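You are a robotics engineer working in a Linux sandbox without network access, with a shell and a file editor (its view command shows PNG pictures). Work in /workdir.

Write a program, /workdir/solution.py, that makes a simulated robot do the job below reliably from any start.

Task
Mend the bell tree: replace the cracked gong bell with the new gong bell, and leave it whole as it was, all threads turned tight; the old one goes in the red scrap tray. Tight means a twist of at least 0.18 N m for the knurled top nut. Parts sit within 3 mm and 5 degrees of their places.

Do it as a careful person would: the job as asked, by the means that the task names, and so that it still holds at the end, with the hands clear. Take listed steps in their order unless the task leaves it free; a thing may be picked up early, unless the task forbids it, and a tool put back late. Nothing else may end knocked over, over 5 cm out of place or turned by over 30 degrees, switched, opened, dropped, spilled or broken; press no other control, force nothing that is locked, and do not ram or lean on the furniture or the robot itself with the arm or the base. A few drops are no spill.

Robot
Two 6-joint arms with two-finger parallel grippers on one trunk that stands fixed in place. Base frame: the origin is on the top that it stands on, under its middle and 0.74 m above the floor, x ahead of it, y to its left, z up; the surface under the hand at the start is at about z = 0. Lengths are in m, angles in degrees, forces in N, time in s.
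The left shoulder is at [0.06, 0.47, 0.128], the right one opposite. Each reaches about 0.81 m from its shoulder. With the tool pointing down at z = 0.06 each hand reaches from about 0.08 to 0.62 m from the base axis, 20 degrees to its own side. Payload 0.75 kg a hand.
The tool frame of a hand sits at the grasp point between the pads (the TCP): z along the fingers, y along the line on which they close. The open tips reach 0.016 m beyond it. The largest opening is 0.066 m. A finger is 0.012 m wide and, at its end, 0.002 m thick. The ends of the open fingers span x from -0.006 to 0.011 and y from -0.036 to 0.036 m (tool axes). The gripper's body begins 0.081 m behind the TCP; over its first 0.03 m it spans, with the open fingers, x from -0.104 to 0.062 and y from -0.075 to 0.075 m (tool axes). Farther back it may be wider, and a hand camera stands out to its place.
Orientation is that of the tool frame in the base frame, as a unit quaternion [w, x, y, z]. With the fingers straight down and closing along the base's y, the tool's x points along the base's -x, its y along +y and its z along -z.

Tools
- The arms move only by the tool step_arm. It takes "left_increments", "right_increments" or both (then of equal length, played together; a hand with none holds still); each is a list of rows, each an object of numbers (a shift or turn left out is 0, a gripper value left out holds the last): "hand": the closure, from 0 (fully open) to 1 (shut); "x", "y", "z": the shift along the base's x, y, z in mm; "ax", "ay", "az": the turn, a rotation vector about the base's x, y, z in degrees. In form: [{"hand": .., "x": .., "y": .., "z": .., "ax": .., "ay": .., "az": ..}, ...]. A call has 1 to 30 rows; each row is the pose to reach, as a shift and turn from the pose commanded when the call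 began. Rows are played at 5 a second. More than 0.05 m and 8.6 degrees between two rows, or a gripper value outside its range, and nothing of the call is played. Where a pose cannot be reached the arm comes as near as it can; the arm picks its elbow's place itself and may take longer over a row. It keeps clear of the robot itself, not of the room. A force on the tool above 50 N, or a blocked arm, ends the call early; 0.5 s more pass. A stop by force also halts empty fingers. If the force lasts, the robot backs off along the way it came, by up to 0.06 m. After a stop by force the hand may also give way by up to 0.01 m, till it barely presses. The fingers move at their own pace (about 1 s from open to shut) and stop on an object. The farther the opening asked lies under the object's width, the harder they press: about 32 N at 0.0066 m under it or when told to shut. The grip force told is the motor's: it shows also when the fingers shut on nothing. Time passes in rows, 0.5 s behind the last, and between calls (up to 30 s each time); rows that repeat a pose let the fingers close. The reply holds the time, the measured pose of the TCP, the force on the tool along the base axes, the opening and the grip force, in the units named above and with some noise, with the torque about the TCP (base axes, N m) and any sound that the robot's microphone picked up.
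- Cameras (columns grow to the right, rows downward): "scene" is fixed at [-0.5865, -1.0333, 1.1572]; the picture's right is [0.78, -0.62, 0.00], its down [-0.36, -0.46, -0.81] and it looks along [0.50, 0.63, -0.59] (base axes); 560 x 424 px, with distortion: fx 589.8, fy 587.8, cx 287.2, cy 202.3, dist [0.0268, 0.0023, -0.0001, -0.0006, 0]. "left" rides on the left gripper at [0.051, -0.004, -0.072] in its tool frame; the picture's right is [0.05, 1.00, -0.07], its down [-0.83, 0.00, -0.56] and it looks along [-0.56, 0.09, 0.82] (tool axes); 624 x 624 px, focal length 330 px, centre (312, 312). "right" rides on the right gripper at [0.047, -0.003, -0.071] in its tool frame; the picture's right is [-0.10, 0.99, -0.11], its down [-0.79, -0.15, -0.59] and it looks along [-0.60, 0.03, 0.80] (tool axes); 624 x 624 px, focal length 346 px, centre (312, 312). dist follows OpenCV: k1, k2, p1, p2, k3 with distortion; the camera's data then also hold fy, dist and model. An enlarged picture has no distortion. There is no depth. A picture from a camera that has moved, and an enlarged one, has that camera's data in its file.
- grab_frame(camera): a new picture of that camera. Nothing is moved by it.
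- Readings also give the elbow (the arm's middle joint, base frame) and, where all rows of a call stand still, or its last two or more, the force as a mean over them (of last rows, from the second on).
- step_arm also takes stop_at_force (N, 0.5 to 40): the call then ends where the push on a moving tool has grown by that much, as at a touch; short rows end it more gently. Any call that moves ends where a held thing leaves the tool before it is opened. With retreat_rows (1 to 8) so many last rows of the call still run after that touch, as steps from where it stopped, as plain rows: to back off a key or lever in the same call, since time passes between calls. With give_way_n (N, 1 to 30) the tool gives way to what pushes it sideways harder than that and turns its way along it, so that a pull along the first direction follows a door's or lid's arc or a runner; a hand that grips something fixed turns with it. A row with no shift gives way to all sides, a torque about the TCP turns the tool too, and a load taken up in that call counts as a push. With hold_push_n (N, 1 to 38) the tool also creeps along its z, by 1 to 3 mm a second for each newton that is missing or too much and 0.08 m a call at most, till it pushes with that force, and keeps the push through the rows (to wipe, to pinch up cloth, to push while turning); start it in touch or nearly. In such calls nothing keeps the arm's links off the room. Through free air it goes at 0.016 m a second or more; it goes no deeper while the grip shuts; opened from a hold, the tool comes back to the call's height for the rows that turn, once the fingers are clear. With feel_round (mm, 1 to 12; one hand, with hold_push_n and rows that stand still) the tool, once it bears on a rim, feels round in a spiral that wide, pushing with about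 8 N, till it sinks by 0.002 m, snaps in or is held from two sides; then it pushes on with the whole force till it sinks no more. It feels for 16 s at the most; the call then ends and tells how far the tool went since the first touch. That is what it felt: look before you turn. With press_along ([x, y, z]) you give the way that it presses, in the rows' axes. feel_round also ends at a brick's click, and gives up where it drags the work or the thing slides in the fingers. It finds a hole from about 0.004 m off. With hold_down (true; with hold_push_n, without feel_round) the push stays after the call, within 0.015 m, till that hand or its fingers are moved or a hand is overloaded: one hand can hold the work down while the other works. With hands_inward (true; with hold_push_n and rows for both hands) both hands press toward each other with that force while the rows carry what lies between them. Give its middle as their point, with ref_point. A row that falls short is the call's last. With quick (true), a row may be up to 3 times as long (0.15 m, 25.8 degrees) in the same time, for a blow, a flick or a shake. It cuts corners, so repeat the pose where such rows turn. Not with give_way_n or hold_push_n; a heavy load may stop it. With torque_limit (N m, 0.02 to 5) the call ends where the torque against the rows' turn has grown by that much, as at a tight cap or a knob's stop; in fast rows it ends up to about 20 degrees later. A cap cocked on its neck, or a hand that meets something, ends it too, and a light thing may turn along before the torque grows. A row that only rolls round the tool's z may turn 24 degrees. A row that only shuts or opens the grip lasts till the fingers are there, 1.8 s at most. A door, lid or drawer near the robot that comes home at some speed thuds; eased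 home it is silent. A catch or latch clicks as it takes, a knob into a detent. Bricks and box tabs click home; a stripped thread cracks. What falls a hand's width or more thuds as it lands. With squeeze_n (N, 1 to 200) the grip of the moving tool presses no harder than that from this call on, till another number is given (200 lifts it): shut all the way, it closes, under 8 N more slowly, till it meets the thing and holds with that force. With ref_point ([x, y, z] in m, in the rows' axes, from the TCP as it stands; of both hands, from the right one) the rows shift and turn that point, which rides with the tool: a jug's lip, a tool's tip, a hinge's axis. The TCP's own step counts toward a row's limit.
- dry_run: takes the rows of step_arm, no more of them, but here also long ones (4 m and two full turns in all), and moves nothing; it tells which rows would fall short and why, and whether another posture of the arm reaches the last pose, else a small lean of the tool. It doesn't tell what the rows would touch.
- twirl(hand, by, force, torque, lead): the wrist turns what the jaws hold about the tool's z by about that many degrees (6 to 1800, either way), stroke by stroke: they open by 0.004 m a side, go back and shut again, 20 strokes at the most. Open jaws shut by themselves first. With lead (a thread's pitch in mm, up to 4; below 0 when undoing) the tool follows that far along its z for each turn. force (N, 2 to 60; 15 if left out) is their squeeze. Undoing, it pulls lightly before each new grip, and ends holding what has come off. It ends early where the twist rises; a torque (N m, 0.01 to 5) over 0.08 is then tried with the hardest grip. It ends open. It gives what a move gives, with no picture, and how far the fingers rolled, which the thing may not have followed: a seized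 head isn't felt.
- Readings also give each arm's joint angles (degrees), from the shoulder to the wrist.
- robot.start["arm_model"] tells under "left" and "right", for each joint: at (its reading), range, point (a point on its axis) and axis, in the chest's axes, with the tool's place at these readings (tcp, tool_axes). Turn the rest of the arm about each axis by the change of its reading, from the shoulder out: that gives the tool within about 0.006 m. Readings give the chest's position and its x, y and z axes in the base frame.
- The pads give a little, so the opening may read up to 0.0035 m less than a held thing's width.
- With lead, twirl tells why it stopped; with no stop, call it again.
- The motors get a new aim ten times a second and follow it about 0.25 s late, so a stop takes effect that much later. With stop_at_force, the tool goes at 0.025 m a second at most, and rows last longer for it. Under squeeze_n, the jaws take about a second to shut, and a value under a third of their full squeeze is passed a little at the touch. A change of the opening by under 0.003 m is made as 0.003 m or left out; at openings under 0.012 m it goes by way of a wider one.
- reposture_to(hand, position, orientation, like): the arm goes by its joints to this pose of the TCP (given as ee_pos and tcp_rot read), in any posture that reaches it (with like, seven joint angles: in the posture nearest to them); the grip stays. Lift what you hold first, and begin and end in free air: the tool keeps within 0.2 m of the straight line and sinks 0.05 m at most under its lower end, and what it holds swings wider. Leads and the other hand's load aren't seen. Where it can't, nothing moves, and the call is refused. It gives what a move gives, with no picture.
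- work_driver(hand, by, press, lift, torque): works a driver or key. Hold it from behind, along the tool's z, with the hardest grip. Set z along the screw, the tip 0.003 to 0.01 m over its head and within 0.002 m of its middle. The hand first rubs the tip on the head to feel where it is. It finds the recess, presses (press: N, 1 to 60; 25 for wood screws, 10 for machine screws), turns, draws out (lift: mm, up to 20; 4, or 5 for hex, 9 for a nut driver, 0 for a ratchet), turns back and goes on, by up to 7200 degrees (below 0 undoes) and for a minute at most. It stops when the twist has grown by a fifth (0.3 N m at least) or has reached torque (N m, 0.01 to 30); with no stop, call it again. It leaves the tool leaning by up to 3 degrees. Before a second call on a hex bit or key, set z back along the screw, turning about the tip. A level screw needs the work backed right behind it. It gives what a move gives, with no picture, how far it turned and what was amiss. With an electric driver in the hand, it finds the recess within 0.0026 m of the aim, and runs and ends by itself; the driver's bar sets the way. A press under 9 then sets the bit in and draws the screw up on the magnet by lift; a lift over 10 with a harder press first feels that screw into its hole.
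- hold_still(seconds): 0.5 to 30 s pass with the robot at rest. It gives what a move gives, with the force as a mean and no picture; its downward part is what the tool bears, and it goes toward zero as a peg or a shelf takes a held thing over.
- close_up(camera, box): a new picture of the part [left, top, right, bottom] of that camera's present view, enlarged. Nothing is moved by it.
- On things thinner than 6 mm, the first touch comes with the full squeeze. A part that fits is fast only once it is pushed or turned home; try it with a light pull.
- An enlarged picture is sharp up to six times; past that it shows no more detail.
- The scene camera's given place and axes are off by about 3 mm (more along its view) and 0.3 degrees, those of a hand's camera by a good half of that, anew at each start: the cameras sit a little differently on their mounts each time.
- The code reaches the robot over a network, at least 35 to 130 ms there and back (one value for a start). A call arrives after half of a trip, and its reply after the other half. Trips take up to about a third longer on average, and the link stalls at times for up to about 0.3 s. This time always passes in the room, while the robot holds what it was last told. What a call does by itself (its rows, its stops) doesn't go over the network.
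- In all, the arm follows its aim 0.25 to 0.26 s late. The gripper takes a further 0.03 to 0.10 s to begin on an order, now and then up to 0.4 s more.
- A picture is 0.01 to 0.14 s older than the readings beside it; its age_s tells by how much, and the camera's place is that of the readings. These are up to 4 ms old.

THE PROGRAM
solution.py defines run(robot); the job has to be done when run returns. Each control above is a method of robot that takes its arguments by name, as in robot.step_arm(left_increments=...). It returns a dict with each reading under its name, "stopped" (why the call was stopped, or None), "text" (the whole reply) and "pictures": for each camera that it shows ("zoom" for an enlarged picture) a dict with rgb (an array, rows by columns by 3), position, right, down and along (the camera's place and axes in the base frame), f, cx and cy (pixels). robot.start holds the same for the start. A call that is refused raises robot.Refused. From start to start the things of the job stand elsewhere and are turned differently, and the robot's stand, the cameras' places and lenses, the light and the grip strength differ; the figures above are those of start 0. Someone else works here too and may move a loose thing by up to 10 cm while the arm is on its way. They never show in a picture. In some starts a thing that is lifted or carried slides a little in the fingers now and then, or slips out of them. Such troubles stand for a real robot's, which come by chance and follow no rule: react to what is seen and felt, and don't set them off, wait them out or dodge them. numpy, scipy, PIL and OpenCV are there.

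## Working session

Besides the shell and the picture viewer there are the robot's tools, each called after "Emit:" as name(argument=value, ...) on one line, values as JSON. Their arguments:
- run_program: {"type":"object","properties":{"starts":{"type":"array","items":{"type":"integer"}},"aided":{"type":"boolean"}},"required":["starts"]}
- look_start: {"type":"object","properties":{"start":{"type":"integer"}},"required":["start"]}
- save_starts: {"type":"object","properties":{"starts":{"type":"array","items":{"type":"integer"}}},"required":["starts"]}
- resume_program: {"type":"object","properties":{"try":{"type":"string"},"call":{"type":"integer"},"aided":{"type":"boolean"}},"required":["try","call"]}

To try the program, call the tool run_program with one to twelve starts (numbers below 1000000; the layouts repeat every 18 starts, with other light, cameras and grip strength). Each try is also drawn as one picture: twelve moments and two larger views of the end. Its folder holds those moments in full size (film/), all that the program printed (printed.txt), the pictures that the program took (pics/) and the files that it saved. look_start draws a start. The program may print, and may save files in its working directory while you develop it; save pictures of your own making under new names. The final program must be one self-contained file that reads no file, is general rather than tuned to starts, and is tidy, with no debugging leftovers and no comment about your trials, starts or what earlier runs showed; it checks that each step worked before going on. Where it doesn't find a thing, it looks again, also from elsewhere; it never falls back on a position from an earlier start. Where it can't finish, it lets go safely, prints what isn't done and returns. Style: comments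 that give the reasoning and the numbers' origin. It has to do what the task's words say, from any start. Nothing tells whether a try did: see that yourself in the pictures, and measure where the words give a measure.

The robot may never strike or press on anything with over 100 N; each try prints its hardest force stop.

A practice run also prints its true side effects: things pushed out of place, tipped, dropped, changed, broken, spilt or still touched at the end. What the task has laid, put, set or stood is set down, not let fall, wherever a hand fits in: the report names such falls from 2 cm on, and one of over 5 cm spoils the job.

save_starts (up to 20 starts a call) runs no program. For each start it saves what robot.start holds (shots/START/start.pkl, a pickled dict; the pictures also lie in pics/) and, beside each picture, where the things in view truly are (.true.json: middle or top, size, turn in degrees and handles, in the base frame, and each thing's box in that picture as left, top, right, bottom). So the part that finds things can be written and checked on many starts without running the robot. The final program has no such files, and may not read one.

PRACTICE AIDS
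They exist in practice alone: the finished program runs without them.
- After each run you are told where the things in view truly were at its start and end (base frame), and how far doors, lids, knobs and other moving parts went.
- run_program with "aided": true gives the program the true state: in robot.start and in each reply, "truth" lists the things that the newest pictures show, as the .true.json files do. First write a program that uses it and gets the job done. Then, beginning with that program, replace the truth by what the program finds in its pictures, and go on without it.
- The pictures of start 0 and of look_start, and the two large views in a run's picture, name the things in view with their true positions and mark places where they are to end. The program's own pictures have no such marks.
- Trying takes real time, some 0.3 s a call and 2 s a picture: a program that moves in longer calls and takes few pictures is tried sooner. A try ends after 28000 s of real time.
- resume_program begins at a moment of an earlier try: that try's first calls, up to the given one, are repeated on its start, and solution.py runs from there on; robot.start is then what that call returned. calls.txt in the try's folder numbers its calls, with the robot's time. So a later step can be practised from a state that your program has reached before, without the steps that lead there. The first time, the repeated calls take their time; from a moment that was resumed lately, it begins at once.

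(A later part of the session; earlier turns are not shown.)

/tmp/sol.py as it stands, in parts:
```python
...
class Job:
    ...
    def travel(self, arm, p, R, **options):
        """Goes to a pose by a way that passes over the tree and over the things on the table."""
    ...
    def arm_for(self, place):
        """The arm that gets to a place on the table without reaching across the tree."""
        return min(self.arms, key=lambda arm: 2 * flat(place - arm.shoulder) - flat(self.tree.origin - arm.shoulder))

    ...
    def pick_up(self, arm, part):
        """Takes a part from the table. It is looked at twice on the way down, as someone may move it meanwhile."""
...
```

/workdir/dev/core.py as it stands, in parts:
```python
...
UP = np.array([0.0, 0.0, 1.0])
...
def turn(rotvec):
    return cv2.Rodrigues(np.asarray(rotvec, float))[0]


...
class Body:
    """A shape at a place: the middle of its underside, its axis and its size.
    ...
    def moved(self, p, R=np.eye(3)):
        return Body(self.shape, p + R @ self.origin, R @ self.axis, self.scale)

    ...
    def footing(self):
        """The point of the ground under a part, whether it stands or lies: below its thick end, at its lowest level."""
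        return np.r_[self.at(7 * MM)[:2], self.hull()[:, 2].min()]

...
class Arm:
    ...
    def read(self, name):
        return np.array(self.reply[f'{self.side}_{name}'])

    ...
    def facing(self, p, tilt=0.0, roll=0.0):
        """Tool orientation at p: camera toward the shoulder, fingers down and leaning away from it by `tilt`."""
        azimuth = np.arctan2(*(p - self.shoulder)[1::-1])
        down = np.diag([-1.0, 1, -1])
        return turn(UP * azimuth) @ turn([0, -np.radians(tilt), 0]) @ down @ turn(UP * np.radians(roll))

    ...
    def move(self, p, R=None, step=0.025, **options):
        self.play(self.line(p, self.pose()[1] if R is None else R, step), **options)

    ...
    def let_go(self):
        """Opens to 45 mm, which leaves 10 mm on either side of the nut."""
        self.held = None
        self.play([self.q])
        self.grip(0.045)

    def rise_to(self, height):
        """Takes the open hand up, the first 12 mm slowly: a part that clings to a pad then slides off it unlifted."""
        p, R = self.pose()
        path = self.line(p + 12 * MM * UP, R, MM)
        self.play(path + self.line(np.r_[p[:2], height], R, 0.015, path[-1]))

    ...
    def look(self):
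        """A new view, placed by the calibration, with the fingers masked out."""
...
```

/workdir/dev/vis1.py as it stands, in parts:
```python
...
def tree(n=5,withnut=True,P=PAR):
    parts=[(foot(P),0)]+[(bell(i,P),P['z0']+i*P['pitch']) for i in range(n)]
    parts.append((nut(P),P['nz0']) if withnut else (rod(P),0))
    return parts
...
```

```bash
cd /workdir && sed -n 1,400p dev/job.py
```

```text
from core import *  # DEV
LOG, SHOW = print, lambda *a: None  # DEV


# --------------------------------------------------------------------------------------------------------- The job

# Where the hand takes its calibration pictures, as seen from its shoulder: short of the tree, to its left, height,
# tilt, roll. Each joint gets a spread of angles, and the fingertips stay 2 cm over the tree.
SURVEY = [(0.12, 0, 0.29, 5, 0), (0.03, 0.03, 0.28, 0, 50), (0.03, -0.03, 0.28, 0, -50), (0.02, 0, 0.265, 0, 0),
          (0.10, 0.07, 0.25, 15, 0), (0.17, 0, 0.17, 20, 0), (0.16, -0.02, 0.22, 35, 0), (0.08, -0.08, 0.25, 5, 0)]
# Places to look at in a search. A picture covers 0.2 m round each, so together they span what the hands reach.
LOOKOUTS = np.array([(0.28, 0, 0), (0.28, -0.2, 0), (0.28, 0.2, 0), (0.1, -0.18, 0), (0.1, 0.18, 0),
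                     (0.4, -0.1, 0), (0.4, 0.1, 0), (0.33, -0.35, 0), (0.33, 0.35, 0)])
# The gripper's body, camera and wrist as a box in the tool frame, and the post at the middle of the robot's stand.
HAND = (-0.104, -0.075, -0.25), (0.075, 0.075, -0.06)
POST = ring(0.025, np.arange(0, 0.2, 0.02)[:, None], np.arange(12) * np.pi / 6).reshape(-1, 3)
# The height of a tray's floor over the table, and how far a bell's rim is kept from the tray's wall.
TRAY_FLOOR, TRAY_MARGIN = 6 * MM, 15 * MM
# A stroke runs between these angles of the last joint, just short of its limits. It moves the nut by about 1.1 mm.
STROKE = 155
# The nut is held deeper than a hub, where the pads are wider and their middle is nearer the tool's axis.
NUT_PAD = PAD - [MM, 0, 0]
# The tilts at which the gripper's body is still 35 mm, a bell's height, over the table that the fingertips are on.
TILT_IN, TILT_OUT = -36, 40


class Part:
    """A part of the tree.

    `seat` is the height of its underside on the tree. From there, `ledge` is the height that the fingertips have to
    stay above, and `mouth` the height at which its bore begins. `neck` is the opening that a grip on it reads.
    """

    def __init__(self, name, outline, seat, ledge, mouth, neck):
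        self.name, self.outline, self.seat = name, outline, seat
        self.ledge, self.mouth, self.neck = ledge, mouth, neck
        # From above, a bell's grooves are easily taken for its rim, so by itself it is fitted without them.
        self.shape = Shape([((outline[0], [circle for circle in outline[1] if circle[2] == EDGE]), 0)])
        self.radius = self.shape.r.max()
        self.body = None  # where it was last seen while off the tree


def gong(name, size):
    """Each bell stands on the hub of the one below, 27 mm higher, and is held by its own hub."""
    return Part(name, bell(size), (37.5 + 27.03 * size) * MM, ledge=21.1 * MM, mouth=6.7 * MM, neck=19.4 * MM)


class Job:
    def __init__(self, robot):
        self.arms = [Arm(robot, side) for side in ('left', 'right')]
        self.busy = None  # the arm that is over the work; the other one waits at home
        self.views = []
        self.nut = Part('top nut', NUT, NUT_DOWN, ledge=0.0, mouth=0.0, neck=25.3 * MM)
        names = 'largest', 'large', 'middle', 'small', 'smallest'
        self.stack = [gong(f'{name} bell', size) for size, name in enumerate(names)] + [self.nut]
        self.loose = []
        self.tree = Body(self.shape_with(self.stack), np.zeros(3))
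        self.plan = None
        self.steps = None  # what is left to do

    def shape_with(self, parts, rod=True):
        rod = [(ROD, 0)] if rod and self.nut not in parts else []
        return Shape([(FOOT, 0)] + rod + [(part.outline, part.seat) for part in parts])

    def note(self, part, body=None):
        """Keeps book: the part is off the tree, at `body`, or else on top of the tree."""
        (self.stack if part in self.stack else self.loose).remove(part)
        (self.loose if body else self.stack).append(part)
        part.body = body
        self.tree.shape = self.shape_with(self.stack)

    # Getting about

    def clear_height(self, arm):
        """Height of the tool at which the fingertips, or the part in them, pass about 2 cm over the tree."""
        return self.tree.at(self.tree.shape.top)[2] + (0.052 if arm.held else 0.035)

    def travel(self, arm, p, R, **options):
        """Goes to a pose by a way that passes over the tree and over the things on the table."""
        if self.busy not in (None, arm):
            self.go_home(self.busy)
        self.busy = arm
        here, attitude = arm.pose()
        near = flat(np.linspace(here, p, 20) - self.tree.origin).min() < 0.19  # the radii of the hand and the foot
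        level = self.clear_height(arm) if near else self.tree.origin[2] + 0.16
        path = [arm.q]
        for corner, attitude in ((here, attitude), (p, R)):
            if corner[2] < level - 0.01 and flat(p - here) > 0.03:
                corner = np.r_[corner[:2], level]
                if arm.solve(corner, attitude, path[-1])[1] > MM:
                    attitude = arm.facing(corner, arm.tilt_for(corner))
                path += arm.line(corner, attitude, q=path[-1])
        arm.play(path[1:] + arm.line(p, R, q=path[-1]), **options)

    def go_home(self, arm):
        home = arm.shoulder * [1, 0.94, 0] + [0.2, 0, 0.3]
        self.travel(arm, home, arm.facing(home), wait=0)
        self.busy = None

    def draw_back(self, arm):
        """Takes the hand straight up. Fingers that are shut on nothing open only there, so they knock nothing over."""
        if arm.read('gripper_width') > 4 * MM and arm.read('grip_force') > 5:
            arm.let_go()
        p = arm.pose()[0]
        p[2] = max(p[2], self.clear_height(arm))
        arm.move(p, arm.facing(p, arm.tilt_for(p, stretch=0.6), arm.rolled()), step=0.015)
        arm.move(p, arm.facing(p, arm.tilt_for(p)), opening=0.05)

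    def view_from(self, arm, p, tilt=0, roll=0):
        self.travel(arm, p, arm.facing(p, max(tilt, arm.tilt_for(p)), roll))
        self.views.append((arm, arm.look()))
        return self.views[-1][1]

    def view_of(self, arm, place, side):
        """A picture of the table round a place, from a hand that stays 0.18 m or more out from its shoulder."""
        return self.view_from(arm, arm.beside(place, min(0.08, flat(place - arm.shoulder) - 0.18), side, 0.28))

    def view_of_tree(self, arm):
        """A picture from far enough aside to tell heights on the tree."""
        return self.view_from(arm, arm.beside(self.tree.origin, back=0.11, up=0.25), 5)

    def arm_for(self, place):
        """The arm that gets to a place on the table without reaching across the tree."""
        return min(self.arms, key=lambda arm: 2 * flat(place - arm.shoulder) - flat(self.tree.origin - arm.shoulder))

    # Finding the tree

    def spot_tree(self, view):
        """Finds the tree anywhere in a picture, trusting the camera's place only roughly."""
        shape, scale, unshaded = self.tree.shape, self.tree.scale, view.unshaded()
        places = [view.on_level(uv, height) - 0.11 * UP
                  for uv in brass_patches(view, 6)[:3] for height in (0.08, 0.11, 0.14)]
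        guesses = [slide(view, Body(shape, place, UP, scale), 50)
                   for place in places + [self.tree.origin] if flat(place) < 0.7]
        best = None
        for _ in range(4):
            found = [fit(view, fit(unshaded, guess, (12, 8, 5), 0.05, 0.03, WAIST), (4, *FINE), 0.02, 0.1, WAIST)
                     for guess in guesses]
            seen = best_of(body for body in found if body.shown > 0.5 and flat(body.axis) < 0.25)
            if not seen or best and seen.match < best.match + 0.01:
                break
            # A fit that is one bell off looks nearly as good. So try one bell up and down, and nearer and farther
            # along the line of sight to the apex of the cone that the rims lie on.
            best = seen
            apex = best.at(0.285) - view.c
            guesses = [best.moved(k * way) for way in (0.06 * apex, 0.12 * apex, 0.027 * best.axis) for k in (-1, 1)]
        SHOW(view, best, 'spot')
        return best if best and best.match > 0.25 else None

    def find_tree(self, arm):
        for place in LOOKOUTS:
            view = self.view_from(arm, arm.beside(place, min(0.25, flat(place - arm.shoulder) - 0.22), up=0.3), 15)
            seen = self.spot_tree(view)
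            if seen:
                self.tree.origin[:2] = seen.at(WAIST)[:2]
                return view, seen
        raise Trouble('the bell tree is not to be seen')

    def sight_tree(self, arm):
        """Looks at the tree from all the survey's poses. True if six or more of the sightings agree."""
        view, seen = self.find_tree(arm)
        arm.sightings = [(view, seen.seen_from(view.c, view.R.T))]
        matches = [seen.match]
        for back, side, up, tilt, roll in SURVEY:
            view = self.view_from(arm, arm.beside(self.tree.origin * [1, 1, 0], back, side, up), tilt, roll)
            seen = self.spot_tree(view)
            if seen:
                self.tree.origin[:2] = seen.at(WAIST)[:2]
                arm.sightings.append((view, seen.seen_from(view.c, view.R.T)))
                matches.append(seen.match)
        arm.clarity = np.median(matches)
        while len(arm.sightings) >= 6:
            tree, misfits = calibrate([arm], self.tree)
            LOG('cal', arm.side, np.array(matches), misfits, tree.origin / MM, round(tree.scale, 4), np.degrees(arm.offsets))
            if misfits.max() < MISFIT:
                self.tree = tree
                return True
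            del arm.sightings[misfits.argmax()]
        arm.correct(0 * ERRORS)
        return False

    def survey(self):
        """Calibrates both arms on the tree and draws the plan of the table."""
        for arm in self.arms[::-1]:
            self.go_home(arm)
        for _ in range(3):
            self.views = []
            for arm in self.arms:
                if not self.sight_tree(arm):
                    break
                for x, y in ((0.33, 0.3), (0.08, 0.26)):  # the ground on the arm's own side, far and near
                    self.view_from(arm, np.array([x, y * np.sign(arm.shoulder[1]), 0.32]))
            else:
                self.tree, misfits = calibrate(self.arms, self.tree)
                LOG('both', self.tree.origin / MM, round(self.tree.scale, 4), misfits)
                if misfits.max() < 1.5 * MISFIT:
                    self.plan = Plan([arm.place(view) for arm, view in self.views], self.tree)
                    return
        raise Trouble('the pictures of the bell tree do not agree')

    def cracked_bell(self):
        """The size of the cracked bell. It is tarnished, to about 0.6 of the others' brightness."""
        shades = []
        for part in self.stack[:-1]:
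            rim = ring(part.radius, part.seat + 5 * MM, np.arange(60) * np.pi / 30)
            samples = []
            for view, _ in self.arms[0].sightings + self.arms[1].sightings:
                points = rim[~self.tree.shape.hides(rim, (view.c - self.tree.origin) / self.tree.scale)]
                uv = view.px(self.tree.origin + self.tree.scale * points)
                if view.shows(uv).any():
                    samples.append(np.median(view.sample(uv[None, view.shows(uv)])[..., 0]))
            shades.append(np.median(samples))
        LOG('shades', np.array(shades))
        if min(shades) > 0.8 * np.median(shades):
            raise Trouble('no bell on the tree looks cracked')
        return int(np.argmin(shades))

    def see_tree(self, view, shape=None):
        """Measures the tree near its known place. Its height is held until the fit has caught the right bells."""
        tree = Body(shape or self.tree.shape, self.tree.origin, UP, self.tree.scale)
        guesses = [tree, tree.moved((slide(view, tree, 25).at(WAIST) - tree.origin) * [1, 1, 0])]
        guesses = [fit(first, guess, (*COARSE, 3), [5 * MM, 5 * MM, FIXED], FIXED, WAIST)
                   for first in (view, view.unshaded()) for guess in guesses]
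        seen = best_of(fit(view, guess, (2, *FINE[1:]), 5 * MM, 0.002, WAIST) for guess in guesses)
        SHOW(view, seen, 'tree', self.tree)
        LOG('tree', round(seen.match, 2), round(seen.match / view.clarity, 2), round(seen.shown, 2), seen.at(ROD_TIP) / MM, seen.axis[:2] * 57)
        if seen.match < 0.55 * view.clarity:
            raise Missed('the tree does not look as it should')
        self.tree.origin[:2] = seen.at(WAIST)[:2]
        return seen

    def see_top(self, view, part):
        """Checks that the part sits on the rod, on top of all that belongs under it, and measures it there."""
        under = self.shape_with([other for other in self.stack if other is not part], rod=False)
        rest = self.see_tree(view.without(Body(part.shape, self.tree.at(part.seat), UP, self.tree.scale)), under)
        guesses = [Body(part.shape, rest.at(part.seat + rise * MM), rest.axis, rest.scale) for rise in (-2, 0, 2)]
        top = best_of(fit(view, guess, (6, 4, *FINE), [MM, MM, 3 * MM], 0.01, 0) for guess in guesses)
        height = (top.origin - rest.origin) @ rest.axis / rest.scale
        SHOW(view, [rest, top], 'top')
        LOG('top', part.name, round(rest.match, 2), round(top.match, 2), 'height', round(height / MM, 2), round(part.seat / MM, 2), (top.origin - rest.at(height)) / MM, top.axis[:2] * 57)
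        low, high = (NUT_DOWN, NUT_FREE + MM) if part is self.nut else (part.seat, part.seat)
        # An outline matches the bare rod and the bells behind it by 0.2 at most. The task allows 3 mm.
        if top.match < 0.33 or not low - 3 * MM < height < high + 3 * MM:
            raise Missed(f'the {part.name} does not sit on the tree')
        if part is self.nut:
            part.seat = height
        self.note(part)
        return top

    # Finding the other parts

    def spot_part(self, view, part, place):
        """Finds the part on the table or in a tray, within 0.2 m of a place."""
        view = view.without(self.tree)
        level, scale, last = self.tree.origin[2], self.tree.scale, part.body.footing()
        others = [other.body.footing() for other in self.loose if other is not part]
        spots = [view.on_level(uv, level + 0.015) - 0.015 * UP for uv in brass_patches(view, 4)[:6]]
        spots = [spot + TRAY_FLOOR * UP * self.plan.is_tray(spot) for spot in spots]
        # The nut is too small for its outline to tell its distance, so it is kept at the ground's level.
        shift = [0.02, 0.02, FIXED if part is self.nut else 4 * MM]
        found = []
        for spot in [last] + spots:
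            if flat(spot - place) > 0.2:
                continue
            body = Body(part.shape, spot, UP, scale)
            found.append(best_fit(view, (body, slide(view, body, 25)), shift=shift, lean=0.01, pivot=0.015))
            if part is self.nut and found[-1].match < 0.65:
                # On its side it rests on the knurl, or on the knurl's upper edge and the knob.
                radius, height = NUT[0][1][0] * MM, NUT[0][1][1] * MM
                guesses = [Body(part.shape, spot + scale * (radius * UP - height * axis), axis, scale)
                           for axis in unit(ring(1, -0.15, np.arange(10) * np.pi / 5))]
                found.append(best_fit(view, guesses, shift=shift, lean=0.15, pivot=height))
        LOG('found', [(round(body.match, 2), body.stands()) for body in found])
        found = [body for body in found if body.match > 0.45 and body.shown > 0.6
                 and abs(body.footing()[2] - level) < 0.015
                 and all(flat(body.footing() - other) > 0.025 for other in others)]
        seen = max(found, key=lambda body: body.match - flat(body.footing() - last), default=None)
        SHOW(view, seen, 'part', part.body)
        LOG('part', part.name, seen and (round(seen.match, 2), seen.footing() / MM, seen.axis))
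        return seen

    def find_part(self, part):
        """Searches outward from the part's last place. Two views must agree, which a drawing on the leaflet won't."""
        last = part.body.footing() * [1, 1, 0]
        found = []
        for place in sorted([last, *LOOKOUTS], key=lambda place: flat(place - last)):
            for side in (0.03, -0.03):
                seen = self.spot_part(self.view_of(self.arm_for(place), place, side), part, place)
                if seen:
                    if any(flat(seen.origin - other.origin) < 8 * MM for other in found):
                        return seen
                    found.append(seen)
        raise Trouble(f'the {part.name} is nowhere to be seen')

    def see_held(self, arm):
        """Measures how the part sits in the fingers, where it may have slid or swung. Gives it and the view."""
        view = arm.look()
        p, R = arm.pose(view.q)
        slips = np.array([(0, 0, 0), (0, 4, 0), (3, 2, 0), (-3, 2, 0), (0, 0, 0.12), (0, 0, -0.12)])  # mm, mm, radians
        for spread in (1, 3):
            guesses = [arm.held.moved(-PAD).moved(PAD + [x * MM, 0, z * MM], turn([0, swing, 0])).moved(p, R)
                       for x, z, swing in slips * spread]
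            seen = best_fit(view, guesses, shift=3 * MM, lean=0.1, pivot=0.02)
            SHOW(view, seen, 'held')
            LOG('held', round(seen.match, 2), (seen.seen_from(p, R).origin - arm.held.origin) / MM, (seen.seen_from(p, R).axis - arm.held.axis) * 57, seen.seen_from(p, R).origin / MM)
            if seen.match > 0.42:
                arm.held = seen.seen_from(p, R)
                return seen, view
        return None, view

    def check_held(self, arm, part):
        seen, view = self.see_held(arm)
        if not seen:
            raise Missed(f'the {part.name} does not sit right in the fingers')
        part.body = seen
        return view

    # Taking

    def hover_height(self, part):
        """Height of the tool at which the part, held 16 mm below it, clears the rod by 12 mm."""
        return self.tree.at(ROD_TIP + part.ledge)[2] + 0.028

    def working_tilt(self, arm, part, *points):
        """The tilt to hold a part at, so that it can be taken over the rod. The nut needs the hand upright to turn."""
        top = np.r_[self.tree.origin[:2], self.hover_height(part)]
        return arm.tilt_for(top, *points, stretch=0.6 if part is self.nut else 0.58)

    def shut_on(self, arm, part, body):
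        width = arm.grip(0)
        LOG('width', part.name, width / MM, part.neck * self.tree.scale / MM)
        if abs(width - part.neck * self.tree.scale) > 4 * MM:  # the pads give by up to 3.5 mm
            raise Missed(f'the fingers missed the {part.name}')
        arm.held = body.seen_from(*arm.pose())
        arm.held.origin[1] = 0

    def grasp(self, arm, part, body, R):
        """Lowers the fingers round the part and shuts them.

        Their lowest corner ends just over the ledge of a part that stands. A nut that lies is taken across its knurl.
        """
        pad, gap = (NUT_PAD, 2.5 * MM) if part is self.nut else (PAD, 1.5 * MM)
        if body.stands():
            p = body.at(part.ledge) + (((pad - FINGER) @ R[2]).max() + gap) * UP - R @ pad
        else:
            p = body.at(7 * MM) - R @ pad
        arm.move(p + 0.015 * UP, R, wait=0, opening=0.045)
        arm.move(p, R, step=5 * MM)
        arm.settle(p, R, pad, 0.6 * MM)
        self.shut_on(arm, part, body)

    def draw_up(self, arm, part):
        p, R = arm.pose()
        self.note(part, arm.held.moved(p, R))
        arm.move(np.r_[p[:2], self.hover_height(part)], R, step=5 * MM)
        self.check_held(arm, part)

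    def lift_off(self, arm, part):
        R = arm.facing(self.tree.origin, self.working_tilt(arm, part))
        self.travel(arm, self.tree.at(ROD_TIP) + 0.04 * UP, R, opening=0.05)
        seen = self.see_tree(arm.look())
        self.grasp(arm, part, Body(part.shape, seen.at(part.seat), seen.axis, seen.scale), R)
        self.draw_up(arm, part)

    def approach(self, arm, part):
        """The plainest orientation for picking a part up that keeps the hand 1 cm off the tree and the post."""
        place = part.body.footing()
        if part.body.stands():
            least = self.working_tilt(arm, part, place + 0.16 * UP)
            choices = [(least, 0), (max(least, 30), 0)] + [(least, yaw) for yaw in (45, -45, 90, -90, 135, -135)]
        else:
            # The hand leans over toward the nut's tip, so that it can swing through far enough to raise it. Where
            # it cannot, as toward its own shoulder, it first takes the nut from above and lays it out better.
            x, y, _ = part.body.axis @ arm.facing(place)
            yaw = np.degrees(np.arctan2(y, -x))
            choices = [(TILT_IN, yaw)] * int(abs(yaw) < 135) + [(0, np.clip(yaw, -160, 160))]

        def clearance(R):
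            p = place + (part.ledge + 0.018) * UP
            points = (np.r_[self.tree.hull(), POST] - p) @ R
            return arm.solve(p, R, arm.q)[1] < MM, min(0.01, norm(points - np.clip(points, *HAND), axis=1).min())

        LOG('approach', [(round(tilt), round(yaw), *np.round(clearance(turn(UP * np.radians(yaw)) @ arm.facing(place, tilt)), 3).tolist()) for tilt, yaw in choices[:3]])
        return max((turn(UP * np.radians(yaw)) @ arm.facing(place, tilt) for tilt, yaw in choices), key=clearance)

    def pick_up(self, arm, part):
        """Takes a part from the table. It is looked at twice on the way down, as someone may move it meanwhile."""
        R = self.approach(arm, part)
        for distance in (0.12, 0.06):
            place = part.body.footing()
            self.travel(arm, place + 0.04 * UP - distance * R[:, 2], R, opening=OPENING)
            seen = self.spot_part(arm.look(), part, place)
            if not seen or flat(seen.footing() - place) > 0.02 or seen.axis @ part.body.axis < 0.9:
                raise Missed(f'the {part.name} is not where it was')
            part.body = seen
        if not part.body.stands():  # the close look has told its direction better
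            R = turn(UP * (R[:, 1] @ part.body.axis) / np.cross(part.body.axis, R[:, 1])[2]) @ R
        self.grasp(arm, part, part.body, R)
        arm.move(arm.pose()[0] + 0.04 * UP, R, step=0.01)
        self.check_held(arm, part)
```

```bash
cd /workdir && sed -n 400,750p dev/job.py
```

```text
        self.check_held(arm, part)

    # Putting

    def placing_pose(self, arm, target, height=0.0):
        """The tool's pose that stands the held part upright, with this height of it at the target."""
        R = arm.facing(target, arm.held_tilt())
        R = turn(np.cross(R @ arm.held.axis, UP)) @ R
        return target - R @ arm.held.at(height), R

    def free_room(self, arm, part, tilt=0.0):
        """For each cell of the plan, the room to spare if this arm parks the part there."""
        plan = self.plan
        reach, x = plan.distance(arm.shoulder) - 0.2 * np.sin(np.radians(tilt)), plan.places[..., 0]
        limits = [plan.room(Plan.BARE) - part.radius,
                  plan.distance(self.tree.origin) - 0.15, flat(plan.places) - 0.15,  # the hand's body by tree and post
                  reach - 0.18, 0.44 - reach, x + 0.02, 0.4 - x]  # the wrist's good range, ahead of the robot
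        # The open fingers stand 0.03 m out from the part's middle.
        limits += [plan.distance(other.body.origin) - other.radius - max(part.radius, 0.03)
                   for other in self.loose if other is not part]
        return np.min(limits, axis=0)

    def spot_on(self, ground, arm, part, tilt):
        """The middle of the red tray's floor, or else the spot of bare table nearest the front with 2 cm to spare."""
        if ground == Plan.RED:
            return np.r_[self.plan.best(self.plan.room(ground))[:2], self.tree.origin[2] + TRAY_FLOOR]
        merit = np.minimum(self.free_room(arm, part, tilt), 0.02) - 0.01 * self.plan.places[..., 0]
        return np.r_[self.plan.best(merit)[:2], self.tree.origin[2]]

    def renew_plan(self, arm, view, place, radius):
        standing = [self.tree] + [part.body for part in self.loose]
        if arm.held:
            standing.append(arm.held.moved(*arm.pose()))
        self.plan.renew(view, standing, place, radius)

    def look_over(self, arm, place):
        """Brings the plan up to date round a place, from both sides, since a held part hides the picture's middle."""
        for side in (-0.14, 0.14):
            self.renew_plan(arm, self.view_of(arm, place, side), place, 0.2)

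    def set_down(self, arm, part, ground):
        """Stands the held part on ground of this kind, after a look that the spot is still good."""
        needed = part.radius + (TRAY_MARGIN if ground == Plan.RED else 0)
        # A nut that was picked up lying can only be brought near upright. From under 44 degrees it drops onto its base.
        tilt = min(arm.held_tilt(), TILT_OUT) if arm.held_tilt() < TILT_OUT + 44 else 0
        spot = None
        for attempt in range(4):
            if attempt:
                self.look_over(arm, spot)
            spot = self.spot_on(ground, arm, part, tilt)
            LOG('spot', spot / MM, (self.plan.room_at(ground, spot) - needed) / MM)
            if ground == Plan.RED and self.plan.room_at(ground, spot) < needed:
                raise Missed('the red tray is not where it was')
            R = arm.facing(spot, tilt)
            p = spot - arm.held.moved(0, R).footing()
            self.travel(arm, p + 0.035 * UP, R)
            self.renew_plan(arm, self.see_held(arm)[1], spot, 0.12)
            LOG('room', (self.plan.room_at(ground, spot) - needed) / MM)
            if self.plan.room_at(ground, spot) >= needed:
                break
        p = spot - arm.held.moved(0, R).footing()
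        arm.move(p + 8 * MM * UP, R, step=8 * MM, wait=0)
        # The part stands once the hand stays 2.5 mm above its aim, or the force shows a touch.
        for depth in np.arange(1, 16, 2) * MM:
            arm.move(p - depth * UP, R, step=2 * MM)
            LOG('down', depth / MM, (arm.pose()[0] - p) / MM)
            if arm.pose()[0][2] - p[2] + depth > 2.5 * MM or arm.force()[2] > TOUCH:
                break
        part.body = arm.held.moved(*arm.pose())
        arm.let_go()
        arm.rise_to(p[2] + 0.06)
        seen = self.spot_part(arm.look(), part, spot)
        if not seen or not seen.stands():
            raise Missed(f'the {part.name} does not stand where it was set down')
        part.body = seen

    def thread_on(self, arm, part):
        """Lowers the held part until the rod is in its bore. Gives the tree as it was measured."""
        # The nut meets its thread 2.6 mm down. A part that rests on the rod's tip does not sink at all.
        enough = (2 if part is self.nut else 4) * MM
        for side in np.sign(arm.shoulder[1]) * np.array([-0.085, 0.07, -0.1, -0.07, 0.08]):
            # Over the rod the part would hide the tree, so both are measured from beside it.
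            beside = arm.beside(self.tree.at(ROD_TIP), 0.01 + 0.002 * arm.held_tilt(), side, 0.012)
            self.travel(arm, *self.placing_pose(arm, beside))
            view = self.check_held(arm, part)
            seen = self.see_tree(view.without(part.body))
            tip = arm.beside(seen.at(ROD_TIP), back=0.4 * MM)  # the hand swings out that much as it begins to sink
            arm.move(*self.placing_pose(arm, tip + 8 * MM * UP))
            self.check_held(arm, part)
            p, R = self.placing_pose(arm, tip, part.mouth)
            arm.settle(p + 3 * MM * UP, R, arm.held.at(part.mouth), 0.35 * MM)
            arm.move(p - (enough + 5 * MM) * UP, R, step=1.5 * MM, wait=3)
            for feel in (False, True):
                if feel:
                    arm.play([arm.q])
                    arm.rows([{}] * 2, hold_push_n=3, feel_round=3, press_along=[0, 0, -1])
                LOG('sunk', part.name, arm.side, round(arm.held_tilt()), feel, (arm.held.moved(*arm.pose()).at(part.mouth) - tip) / MM)
                if arm.held.moved(*arm.pose()).at(part.mouth)[2] < tip[2] - enough:
                    return seen
            arm.move(p + 0.015 * UP, R, step=4 * MM)
        raise Missed(f'the {part.name} does not go onto the rod')

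    # The nut

    def reach_nut(self, arm):
        """Brings the open fingers to either side of the nut's knob, and measures the nut from there."""
        R = arm.facing(self.tree.origin)
        self.travel(arm, arm.beside(self.tree.at(self.nut.seat), back=0.06, up=0.03), R, opening=0.05)
        arm.move(self.see_top(arm.look(), self.nut).origin + 0.02 * UP, R, step=0.015)
        return self.see_top(arm.look(), self.nut)

    def take_nut(self, arm, nut, roll, depth):
        """Grips the nut with the hand rolled this far and the nut's underside `depth` beyond the grasp point.

        It is taken in the middle of the pads' width, since a twist would roll it out over their edge.
        """
        point = np.r_[NUT_PAD[:2], depth]
        if flat(arm.pose()[0] - nut.origin) > 5 * MM:
            arm.move(nut.origin + depth * UP)
        arm.roll(roll)
        R = arm.pose()[1]
        R = turn(np.cross(R[:, 2], -UP)) @ R
        arm.settle(nut.origin - R @ point, R, point, 0.5 * MM)
        self.shut_on(arm, self.nut, nut)

    def nut_lifts(self, arm):
        """Pulls with 5.5 N, under half the tree's weight. A free nut rises by a centimetre."""
        before = arm.pose()[0][2]
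        arm.roll(push=-5.5, wait=4)
        LOG('pull', (arm.pose()[0][2] - before) / MM)
        if arm.pose()[0][2] > before + 3 * MM:
            self.see_held(arm)  # it may be the fingers that slid
            LOG('pulled', (arm.held.moved(*arm.pose()).origin[2] - self.tree.at(NUT_FREE)[2]) / MM)
            if arm.held.moved(*arm.pose()).origin[2] > self.tree.at(NUT_FREE + 2 * MM)[2]:
                return True
        arm.roll(push=1)
        return False

    def undo_nut(self, arm):
        """Turns the nut off its thread. Its height after each stroke tells whether it has followed."""
        nut = self.reach_nut(arm)
        for stroke in range(14):
            # Toward the end it is held farther out, so that it stands proud of the fingertips and can be set down.
            self.take_nut(arm, nut, STROKE, (13 if self.nut.seat < NUT_DOWN + 3 * MM else 18) * MM)
            if self.nut.seat < NUT_DOWN + 0.6 * MM:
                if stroke > 3:
                    break
                # A push keeps the foot from turning on the table while the nut breaks loose.
                arm.roll(STROKE - 40, push=5 + 2 * stroke, wait=0)
            arm.roll(-STROKE, push=2.5)
            if self.nut.seat > NUT_FREE - 1.8 * MM and self.nut_lifts(arm):
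                self.draw_up(arm, self.nut)
                arm.move(arm.beside(arm.pose()[0], back=0.08))
                arm.roll(0)
                return
            arm.let_go()
            nut = self.see_top(arm.look(), self.nut)
        raise Trouble('the top nut does not come off')

    def tighten(self, arm, twists):
        """A stroke in steps, with the twist of each added to `twists`. True as soon as they show the nut tight."""
        width = arm.read('gripper_width')
        # Fingers that close further are slipping off the nut and have to take it anew.
        while arm.rolled() < STROKE - 15 and arm.read('gripper_width') > width - 1.6 * MM:
            step, push = (30, 4) if max(twists[-2:]) < 0.1 else (10, 6)
            arm.roll(arm.rolled() + step, push, wait=0)
            twists.append(-arm.torques()[5])
            # A reading has 0.02 N m of friction and 0.04 N m of noise in it, so about twice the 0.18 N m asked for
            # leaves no doubt. Where the foot or the pads slip before that, more readings make up for the lesser margin.
            highest = sorted(twists)
            if np.mean(highest[-2:]) > 0.35 or np.mean(highest[-6:]) > 0.29:
                LOG('twists', np.array(twists[6:]))
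                return True
        LOG('twists', np.array(twists[6:]))
        return False

    # The steps. Each begins from wherever its part is, so it can be run again after a mishap.

    def take_off(self, part):
        if part in self.loose:
            return
        arm = self.arm_for(self.tree.origin)
        if part is self.nut:
            self.undo_nut(arm)
        else:
            if self.free_room(arm, part).max() < 0.01:
                arm = max(self.arms, key=lambda arm: self.free_room(arm, part).max())
            self.lift_off(arm, part)
        self.set_down(arm, part, Plan.BARE)

    def find_tray(self, part):
        for place in LOOKOUTS:
            room = self.plan.room(Plan.RED)
            if room.max() >= part.radius + TRAY_MARGIN:
                return self.plan.best(room)
            arm = self.arm_for(place)
            self.renew_plan(arm, self.view_of(arm, place, 0), place, 0.2)
        raise Trouble('the red tray is not to be seen')

    def in_tray(self, part):
        return part in self.loose and self.plan.room_at(Plan.RED, part.body.origin) > 0.8 * part.radius

    def scrap(self, part):
        if self.in_tray(part):
            return
        arm = self.arm_for(self.find_tray(part))
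        if part in self.loose:
            self.pick_up(arm, part)
        else:
            self.lift_off(arm, part)
        self.set_down(arm, part, Plan.RED)
        if not self.in_tray(part):
            raise Missed(f'the {part.name} is not in the red tray')

    def put_on(self, part):
        if part in self.stack:
            return
        arm = self.arm_for(part.body.origin)
        self.pick_up(arm, part)
        p, R = self.placing_pose(arm, self.thread_on(arm, part).at(part.seat))
        p[:2] = arm.pose()[0][:2]
        arm.move(p + 5 * MM * UP, R, step=4 * MM, wait=0)
        for depth in (3, 7, 11):  # the aim goes beyond the seat until the soft joints have brought the bell there
            arm.move(p - depth * MM * UP, R, step=2 * MM)
            LOG('seat', (arm.pose()[0] - p) / MM)
            if arm.pose()[0][2] < p[2] + 1.5 * MM:
                break
        arm.let_go()
        self.note(part)
        arm.rise_to(self.clear_height(arm))
        self.see_top(self.view_of_tree(arm), part)

    def fasten(self, part):
        arm = self.arm_for(self.tree.origin)
        if part in self.loose:
            self.pick_up(arm, part)
            if abs(arm.held_tilt()) > 10:
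                raise Missed('the top nut is not held straight enough to be turned')
            self.thread_on(arm, part)
            arm.roll(60, push=5.5)
            arm.let_go()
            part.seat = NUT_FREE
            nut = self.see_top(arm.look(), part)
        else:
            nut = self.reach_nut(arm)
        twists, jams = [0.0] * 6, 0
        for stroke in range(16):
            self.take_nut(arm, nut, -STROKE, 13 * MM)
            tight = False
            if part.seat > NUT_DOWN + 2 * MM:
                # The nut cannot come to its seat in this stroke. At the thread's start it needs a push to catch.
                arm.roll(STROKE, push=min(5 + stroke, 9) if part.seat > NUT_FREE - MM else 3)
            else:
                tight = self.tighten(arm, twists)
            arm.let_go()
            nut = self.see_top(arm.look(), part)
            if tight:
                if part.seat < NUT_DOWN + 1.5 * MM:
                    self.draw_back(arm)
                    return
                # Tight short of its seat: if that happens again, the nut is cocked and has to come off.
                twists, jams = [0.0] * 6, jams + 1
                if jams == 2:
                    break
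        self.draw_back(arm)
        self.undo_nut(arm)
        raise Missed('the top nut did not run down its thread')

    # The whole

    def empty_hand(self, arm):
        """Parks a part that is off the tree, lets go of one that is on it, and draws back."""
        for part in self.loose:
            if arm.held and arm.held.shape is part.shape:
                self.set_down(arm, part, Plan.BARE)
        self.draw_back(arm)

    def take_stock(self, arm, part):
        """Finds out where the tree and the part are after a mishap, and stands the part up if it has fallen over."""
        self.empty_hand(arm)
        self.note(part, Body(part.shape, np.r_[arm.pose()[0][:2], self.tree.origin[2]]))  # most likely under the hand
        for search in (False, True):
            if search:
                self.find_tree(arm)
            view = self.view_of_tree(arm)
            seen = self.spot_tree(view)
            if seen:
                self.tree.origin[:2] = seen.at(WAIST)[:2]
                break
        try:
            self.see_top(view, part)
        except Missed:
            part.body = self.find_part(part)
            if not part.body.stands():
                arm = self.arm_for(part.body.footing())
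                self.pick_up(arm, part)
                self.set_down(arm, part, Plan.BARE)

    def persist(self, step, part):
        for attempt in range(8):
            try:
                if attempt:
                    self.take_stock(self.busy, part)
                step(part)
                return
            except Missed as miss:
                print(f'Looking again: {miss}.')
                LOG('MISSED', miss)
        raise Trouble(f'the {part.name} could not be brought to its place')

    def prepare(self):
        """Lists the steps, once all that they need has been found, so that the tree is not taken apart in vain."""
        self.survey()
        size = self.cracked_bell()
        old, new, above = self.stack[size], gong('new bell', size), self.stack[size + 1:-1]
        old.name = 'cracked bell'
        # The search for the new bell begins in the green spares tray or, if none shows, at the tree.
        merit = self.plan.room(Plan.GREEN) - 0.02 * self.plan.distance(self.tree.origin)
        new.body = Body(new.shape, self.plan.best(merit))
        new.body = self.find_part(new)
        self.loose.append(new)
        self.find_tray(old)
        self.steps = ([(self.take_off, part) for part in [self.nut] + above[::-1]] + [(self.scrap, old)]
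                      + [(self.put_on, part) for part in [new] + above] + [(self.fasten, self.nut)])

    def mend(self):
        self.prepare()
        while self.steps:
            self.persist(*self.steps[0])
            del self.steps[0]

    def undone(self):
        if self.steps is None:
            return 'all of the job'
        return ', '.join(f'{step.__name__.replace("_", " ")} the {part.name}' for step, part in self.steps)


def run(robot):
    job = Job(robot)
    try:
        job.mend()
        print('The new bell is on the tree, the top nut is tight and the cracked bell lies in the red tray.')
    except (Trouble, robot.Refused) as trouble:
        print(f'Stopped: {trouble}. Not done: {job.undone()}.')
    try:
        if job.busy:
            job.empty_hand(job.busy)
            job.go_home(job.busy)
    except (Trouble, robot.Refused) as trouble:
        print(f'The hand is not clear of the work: {trouble}.')
```

```bash
cd /workdir && cat solution.py; cat dev/dbg.py; cat dev/brief.sh; ls runs | tail -20
```

```text
def show(robot,r):
    g=robot.grab_frame(camera='right')
    print(r['right_ee_pos'],[(t['centre'],t['yaw'],t['tilt']) for t in g['truth'] if 'nut' in t['name']])
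def run(robot):
    import os
    k=int(os.getcwd().split('/')[-1][:3])-36
    if k==0:
        for i in range(3): show(robot,robot.step_arm(right_increments=[{'z':1.0*(j+1)} for j in range(8)]))
    if k==1:
        for i in range(3): show(robot,robot.step_arm(right_increments=[{'z':10}]))
    if k==2:
        for i in range(2): show(robot,robot.step_arm(right_increments=[{'az':5*(j+1)} for j in range(4)]))
        for i in range(2): show(robot,robot.step_arm(right_increments=[{'z':15}]))
import numpy as np, cv2, pickle, core, os
np.set_printoptions(precision=2,suppress=True,linewidth=220)
class Spy:
    """wraps robot: logs every call to log.txt"""
    def __init__(s,robot):
        s.r=robot; s.start=robot.start; s.Refused=robot.Refused; s.n=0; s.f=open('log.txt','w'); s.truth={}; s.note(robot.start)
    def note(s,o): s.truth.update({t['name']:t for t in o.get('truth',[]) if 'centre' in t})
    def log(s,*a): print(*a,file=s.f,flush=True)
    def __getattr__(s,name):
        def call(**k):
            o=getattr(s.r,name)(**k); s.n+=1; s.note(o)
            hs=[h for h in('left','right') if h+'_increments' in k or k.get('hand')==h]
            for h in hs:
                rows=k.get(h+'_increments'); kk={a:b for a,b in k.items() if 'incr' not in a and a!='hand'}
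                s.log(f'#{s.n}',name[:5],h[0],(len(rows),[round(rows[-1].get(a,0),1) for a in ('x','y','z','ax','ay')]) if rows else '',kk or '','t',o['clock'],'p',np.array(o[h+'_ee_pos'])*1000,'F',o.get(h+'_mean force',o[h+'_ft_force']),'T',o[h+'_wrist_torque'],'w %.1f'%(o[h+'_gripper_width']*1000),o[h+'_grip_force'],'r',o[h+'_joint angles'][-1],o['stopped'] or '')
                extra=[l for l in o['text'].split('\n') if l.strip() and not l.startswith(('left_','right_','clock','chest','left joints','right joints','stops so far'))]
                if extra: s.log('      >',' | '.join(extra))
            return o
        return call
def draw(v,bodies,name=None,up=1):
    im=cv2.resize((255*(v.rgb/255.)**0.7).astype('u1'),None,fx=up,fy=up,interpolation=cv2.INTER_CUBIC)
    cs,_=cv2.findContours(v.free,cv2.RETR_LIST,cv2.CHAIN_APPROX_SIMPLE); cv2.drawContours(im,[c*up for c in cs],-1,(0,120,255),1)
    for b in bodies if isinstance(bodies,list) else [bodies]:
        m=core.edges(v,b,1.2)
        if not m: continue
        for uv,d,w in zip(m['uv'],m['gap'],m['clear']):
            cv2.circle(im,tuple(np.round(((uv+0.5)*up-0.5)*16).astype(int)),12,(0,255,0) if w>0.3 and abs(d)<1.2 else (255,0,255),-1,cv2.LINE_AA,4)
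        cv2.putText(im,'%.2f'%b.match,(8,40),0,0.7,(255,255,0),2)
    if name: cv2.imwrite(name,im[...,::-1])
    return im
#!/bin/bash
# brief.sh 'RUNGLOB' pattern width
for d in /workdir/runs/$1; do echo "## $(basename $d)"; grep -E "$2" $d/log.txt | sed 's/array//g; s/  */ /g; s/np.float64//g' | cut -c1-${3:-170}; done
026_start36
027_start3
027_start33
027_start36
028_start36
029_start36
030_start100
030_start101
030_start102
030_start103
030_start104
030_start105
031_start102
032_start102
033_start102
034_start102
035_start102
036_start102
037_start102
038_start102
```

```bash
cd /workdir && cat > dev/topple.py <<'EOF'
import numpy as np
from core import *
def make(spot, yaw):
    def fn(j,R):
        nut=j.nut; arm=j.arm_for(j.tree.origin)
        keep=j.approach
        j.approach=lambda a,p: a.facing(p.body.origin,30)
        j.pick_up(arm,nut); del j.approach
        s=np.r_[spot,j.tree.origin[2]]
        Rr=turn(UP*np.radians(yaw))@arm.facing(s,-36)
        p=s-arm.held.moved(0,Rr).footing()
        j.travel(arm,p+0.04*UP,Rr)
        arm.move(p+0.003*UP,Rr,step=0.008)
        arm.let_go(); arm.rise_to(p[2]+0.08)
        arm.look()
        nut.body=Body(nut.shape,s,UP,j.tree.scale)
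        t=[t for n,t in R.truth.items() if 'nut' in n][0]
        R.log('TOPPLED at call',R.n,t); print('toppled at call',R.n,t['centre'],t.get('tilt'),t.get('yaw'))
    return fn
EOF
cat > solution.py <<'EOF'
import sys; sys.path.insert(0,'/workdir/dev'); import drv, topple
def run(robot): drv.go(robot, resume=('027_start36',7), then=topple.make((0.06,-0.2),0))
EOF
grep -E "=== step|^spot" runs/027_start36/log.txt; grep -E "^both" runs/027_start36/log.txt | cut -c1-100
```

```text
=== step 0 after call 51 take_off top nut
spot [   2.   -276.     -2.06] 59.349996900558466
=== step 1 after call 186 take_off smallest bell
spot [   2.   -210.     -2.06] 47.436284179687505
=== step 2 after call 206 take_off small bell
spot [  71.   -270.     -2.06] 35.70279344558716
=== step 3 after call 224 scrap cracked bell
spot [245.   129.     3.94] 24.466987190246584
=== step 4 after call 246 put_on new bell
=== step 5 after call 284 put_on small bell
=== step 6 after call 309 put_on smallest bell
=== step 7 after call 339 fasten top nut
both [256.25 -69.67  -2.06] 0.9882 [1.33 1.59 1.33 0.54 0.41 0.88 1.36 0.99 0.81 1.33 1.21 2.37 0.98
```

Emit:
resume_program(try="027_start36", call=339, aided=true)

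```text
start 36: the program ran to its end; ended at 724 s after 25 calls; force stops 0; side effects: none; picture: runs/039_start36/film.png
truly, at the start (base frame, m): bell tree foot middle [0.26, -0.071, 0.094], turned -91.0 degrees; largest gong bell middle [0.26, -0.071, 0.054], turned -91.0 degrees; large gong bell middle [0.26, -0.071, 0.081], turned -91.0 degrees; new gong bell middle [0.273, -0.287, 0.023], turned -91.0 degrees; small gong bell middle [0.26, -0.071, 0.134], turned -91.0 degrees; smallest gong bell middle [0.26, -0.071, 0.161], turned -91.0 degrees; knurled top nut middle [0.26, -0.071, 0.197], turned -91.0 degrees; cracked gong bell middle [0.26, -0.071, 0.107], turned -91.0 degrees; red scrap tray top [0.247, 0.12, 0.006], turned -108.0 degrees; spares tray middle [0.239, -0.302, 0.008], turned -98.0 degrees; leaflet middle [0.581, -0.012, 0.132], turned -94.0 degrees
truly, at the end (base frame, m): bell tree foot middle [0.257, -0.072, 0.094], turned -87.0 degrees; largest gong bell middle [0.257, -0.072, 0.054], turned -87.0 degrees; large gong bell middle [0.257, -0.072, 0.081], turned -87.0 degrees; new gong bell middle [0.257, -0.073, 0.107], turned -72.0 degrees; small gong bell middle [0.257, -0.073, 0.134], turned -82.0 degrees; smallest gong bell middle [0.257, -0.073, 0.161], turned -83.0 degrees; cracked gong bell middle [0.248, 0.126, 0.023], turned -79.0 degrees; red scrap tray top [0.247, 0.12, 0.006], turned -108.0 degrees; spares tray middle [0.239, -0.302, 0.008], turned -98.0 degrees; yellow t-shirt middle [0.41, -0.626, 0.036], its own corners (two of the hem, then the upper outer ends) [[0.413, -0.547, 0.005], [0.415, -0.62, 0.005], [0.308, -0.667, 0.005], [0.492, -0.578, 0.005]], the middle of its top edge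 [0.38, -0.708, 0.009], 21% lying open; clothes basket middle [0.401, -0.623, 0.042], turned 175.0 degrees; red scrap tray middle [0.247, 0.12, 0.008], turned -108.0 degrees
Stopped: the fingers missed the top nut. Not done: fasten the top nut.
```

```bash
cd /workdir && cut -c1-230 runs/039_start36/log.txt; ls runs/039_start36
```

```text
#2 step_ r (14, [-128.3, -143.5, 2.1, 16.5, -2.0])  t 690.5 p [ 130.6 -209.6  222.9] F [2.0, 2.6, 2.9] T [-0.22, 0.0, 0.0] w 65.7 0.0 r -17.0 
#3 step_ r (13, [-110.7, -121.6, -81.2, 13.9, -1.0])  t 693.7 p [  18.5 -333.4  144.8] F [-0.07, 1.48, 3.12] T [-0.19, 0.06, 0.02] w 65.7 0.0 r 4.3 
found [(0.58, np.True_), (0.4, np.False_), (0.16, np.True_), (0.22, np.False_), (0.52, np.True_), (0.41, np.False_)]
part top nut (0.58, array([   0.95, -274.51,   -3.97]), array([ 0., -0.,  1.]))
#5 step_ r (9, [-7.2, 30.2, -56.2, -0.8, 0.1])  t 697.6 p [  11.3 -303.2   90. ] F [0.69, -1.09, 3.12] T [-0.17, -0.03, 0.0] w 65.7 0.0 r 0.7 
found [(0.59, np.True_), (0.4, np.False_), (0.5, np.True_), (0.38, np.False_), (0.35, np.True_), (0.47, np.False_), (0.16, np.True_), (0.35, np.False_)]
part top nut (0.59, array([   0.95, -273.98,   -4.65]), array([-0.,  0.,  1.]))
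#7 step_ r (7, [-7.7, 25.5, -56.3, -0.1, 0.2])  t 701.2 p [   6.9 -287.4   55.3] F [-0.5, 0.0, 3.3] T [-0.12, -0.12, 0.03] w 44.8 0.1 r -0.3 
      > right hand out of reach, approached as far as the arm can: row 6 (row 6: the arm would meet the robot's body; short by 0.004 m and 0.0 degrees)
#8 step_ r (11, [-4.4, 10.2, -36.9, 0.1, -0.1])  t 702.1 p [   6.8 -287.3   55.1] F [-0.7, -1.0, 4.4] T [-0.12, -0.11, 0.0] w 44.8 0.0 r -0.4 
      > right hand out of reach, approached as far as the arm can: row 2 (row 2: the arm would meet the robot's body; short by 0.005 m and 0.0 degrees)
#9 step_ r (8, [-3.9, 10.3, -36.7, 0.0, 0.0])  t 702.9 p [   6.8 -287.3   55.1] F [-1.4, -0.1, 4.6] T [-0.16, -0.1, 0.01] w 44.8 0.1 r -0.4 
      > right hand out of reach, approached as far as the arm can: row 1 (row 1: the arm would meet the robot's body; short by 0.004 m and 0.0 degrees)
#10 step_ r (8, [-3.9, 10.3, -36.7, 0.0, 0.0])  t 703.7 p [   6.8 -287.3   55.1] F [-1.0, -0.3, 3.8] T [-0.15, -0.1, 0.01] w 44.8 0.1 r -0.4 
      > right hand out of reach, approached as far as the arm can: row 1 (row 1: the arm would meet the robot's body; short by 0.004 m and 0.0 degrees)
#11 step_ r (8, [-3.9, 10.3, -36.7, 0.0, 0.0])  t 704.5 p [   6.8 -287.3   55.1] F [-1.0, -0.3, 4.3] T [-0.18, -0.11, 0.02] w 44.8 0.0 r -0.4 
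      > right hand out of reach, approached as far as the arm can: row 1 (row 1: the arm would meet the robot's body; short by 0.005 m and 0.0 degrees)
#12 step_ r (8, [-3.9, 10.3, -36.7, 0.0, 0.0])  t 705.2 p [   6.8 -287.3   55.1] F [-0.4, -1.0, 3.5] T [-0.18, -0.11, 0.05] w 44.8 0.1 r -0.4 
      > right hand out of reach, approached as far as the arm can: row 1 (row 1: the arm would meet the robot's body; short by 0.004 m and 0.0 degrees)
#13 step_ r (8, [-3.9, 10.3, -36.7, 0.0, 0.0])  t 706.0 p [   6.8 -287.3   55.1] F [-0.8, -0.5, 4.1] T [-0.16, -0.08, 0.02] w 44.8 0.0 r -0.4 
      > right hand out of reach, approached as far as the arm can: row 1 (row 1: the arm would meet the robot's body; short by 0.004 m and 0.0 degrees)
#14 step_ r (8, [-3.9, 10.3, -36.7, 0.0, 0.0])  t 706.8 p [   6.8 -287.3   55.1] F [-0.1, -1.2, 4.2] T [-0.16, -0.09, 0.03] w 44.8 0.0 r -0.4 
      > right hand out of reach, approached as far as the arm can: row 1 (row 1: the arm would meet the robot's body; short by 0.004 m and 0.0 degrees)
#15 step_ r (8, [-3.9, 10.3, -36.7, 0.0, 0.0])  t 707.6 p [   6.8 -287.3   55.1] F [-1.2, -1.3, 4.8] T [-0.17, -0.11, 0.03] w 44.8 0.0 r -0.4 
      > right hand out of reach, approached as far as the arm can: row 1 (row 1: the arm would meet the robot's body; short by 0.004 m and 0.0 degrees)
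#16 step_ r (8, [-3.9, 10.3, -36.7, 0.0, 0.0])  t 708.4 p [   6.8 -287.3   55.1] F [-0.4, -1.2, 3.6] T [-0.15, -0.09, 0.02] w 44.8 0.1 r -0.4 
      > right hand out of reach, approached as far as the arm can: row 1 (row 1: the arm would meet the robot's body; short by 0.003 m and 0.0 degrees)
#17 step_ r (8, [-3.9, 10.3, -36.7, 0.0, 0.0])  t 709.1 p [   6.8 -287.3   55.1] F [0.1, -1.0, 4.6] T [-0.16, -0.1, 0.02] w 44.8 0.1 r -0.4 
      > right hand out of reach, approached as far as the arm can: row 1 (row 1: the arm would meet the robot's body; short by 0.004 m and 0.0 degrees)
#18 step_ r (8, [-3.9, 10.3, -36.7, 0.0, 0.0])  t 709.9 p [   6.8 -287.3   55.1] F [-1.0, 0.0, 4.5] T [-0.14, -0.1, 0.02] w 44.8 0.0 r -0.4 
      > right hand out of reach, approached as far as the arm can: row 1 (row 1: the arm would meet the robot's body; short by 0.004 m and 0.0 degrees)
#19 step_ r (8, [-3.9, 10.3, -36.7, 0.0, 0.0])  t 710.7 p [   6.8 -287.3   55.1] F [0.4, -0.5, 3.7] T [-0.13, -0.09, 0.05] w 44.8 0.0 r -0.4 
      > right hand out of reach, approached as far as the arm can: row 1 (row 1: the arm would meet the robot's body; short by 0.004 m and 0.0 degrees)
#20 step_ r (8, [-3.9, 10.3, -36.7, 0.0, 0.0])  t 711.5 p [   6.8 -287.3   55.1] F [-0.4, -0.6, 3.6] T [-0.19, -0.07, 0.01] w 44.8 0.0 r -0.4 
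      > right hand out of reach, approached as far as the arm can: row 1 (row 1: the arm would meet the robot's body; short by 0.004 m and 0.0 degrees)
#21 step_ r (5, [-0.4, 1.9, 2.7, 0.3, 0.2])  t 713.1 p [   7.6 -287.5   54.2] F [0.42, -0.04, -1.09] T [-0.01, 0.02, -0.06] w 0.0 24.2 r 0.1 
#22 step_ r (3, [0, 0, 0, 0, 0])  t 714.2 p [   7.6 -287.5   54.2] F [0.67, 1.53, -1.44] T [-0.02, 0.07, 0.03] w 0.0 24.0 r 0.1 
width top nut 0.0 25.000268810132226
#23 step_ r (17, [0.1, 1.4, 165.0, -28.6, -8.5])  t 718.2 p [   5.6 -284.8  217.6] F [0.33, -3.07, -3.58] T [0.12, 0.02, -0.03] w 0.0 23.8 r 1.4 
#24 step_ r (3, [2.5, -3.5, 4.3, 0.4, 0.4])  t 719.4 p [   8.1 -287.3  220.9] F [-0.58, 0.19, -4.01] T [0.19, 0.04, 0.02] w 50.2 0.0 r 0.8 
#25 step_ r (19, [255.9, -157.2, 77.3, -0.5, 0.4])  t 723.8 p [ 263.7 -443.1  300.5] F [-3.8, 0.3, -4.5] T [-0.06, -0.15, -0.02] w 50.2 0.0 r 0.1 
calls.txt
film
film.png
log.txt
pics
printed.txt
solution.py
v0004_1_part.jpg
v0006_2_part.jpg
views.pkl
```

```bash
cd /workdir && python3 - <<'EOF'
s=open('dev/topple.py').read()
s=s.replace("a.facing(p.body.origin,30)","a.facing(p.body.origin,-36)").replace("arm.facing(s,-36)","arm.facing(s,22)")
open('dev/topple.py','w').write(s)
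EOF
cat > solution.py <<'EOF'
import sys; sys.path.insert(0,'/workdir/dev'); import drv, topple
def run(robot): drv.go(robot, resume=('027_start36',7), then=topple.make((0.04,-0.18),90))
EOF
```

```text
(no output)
```

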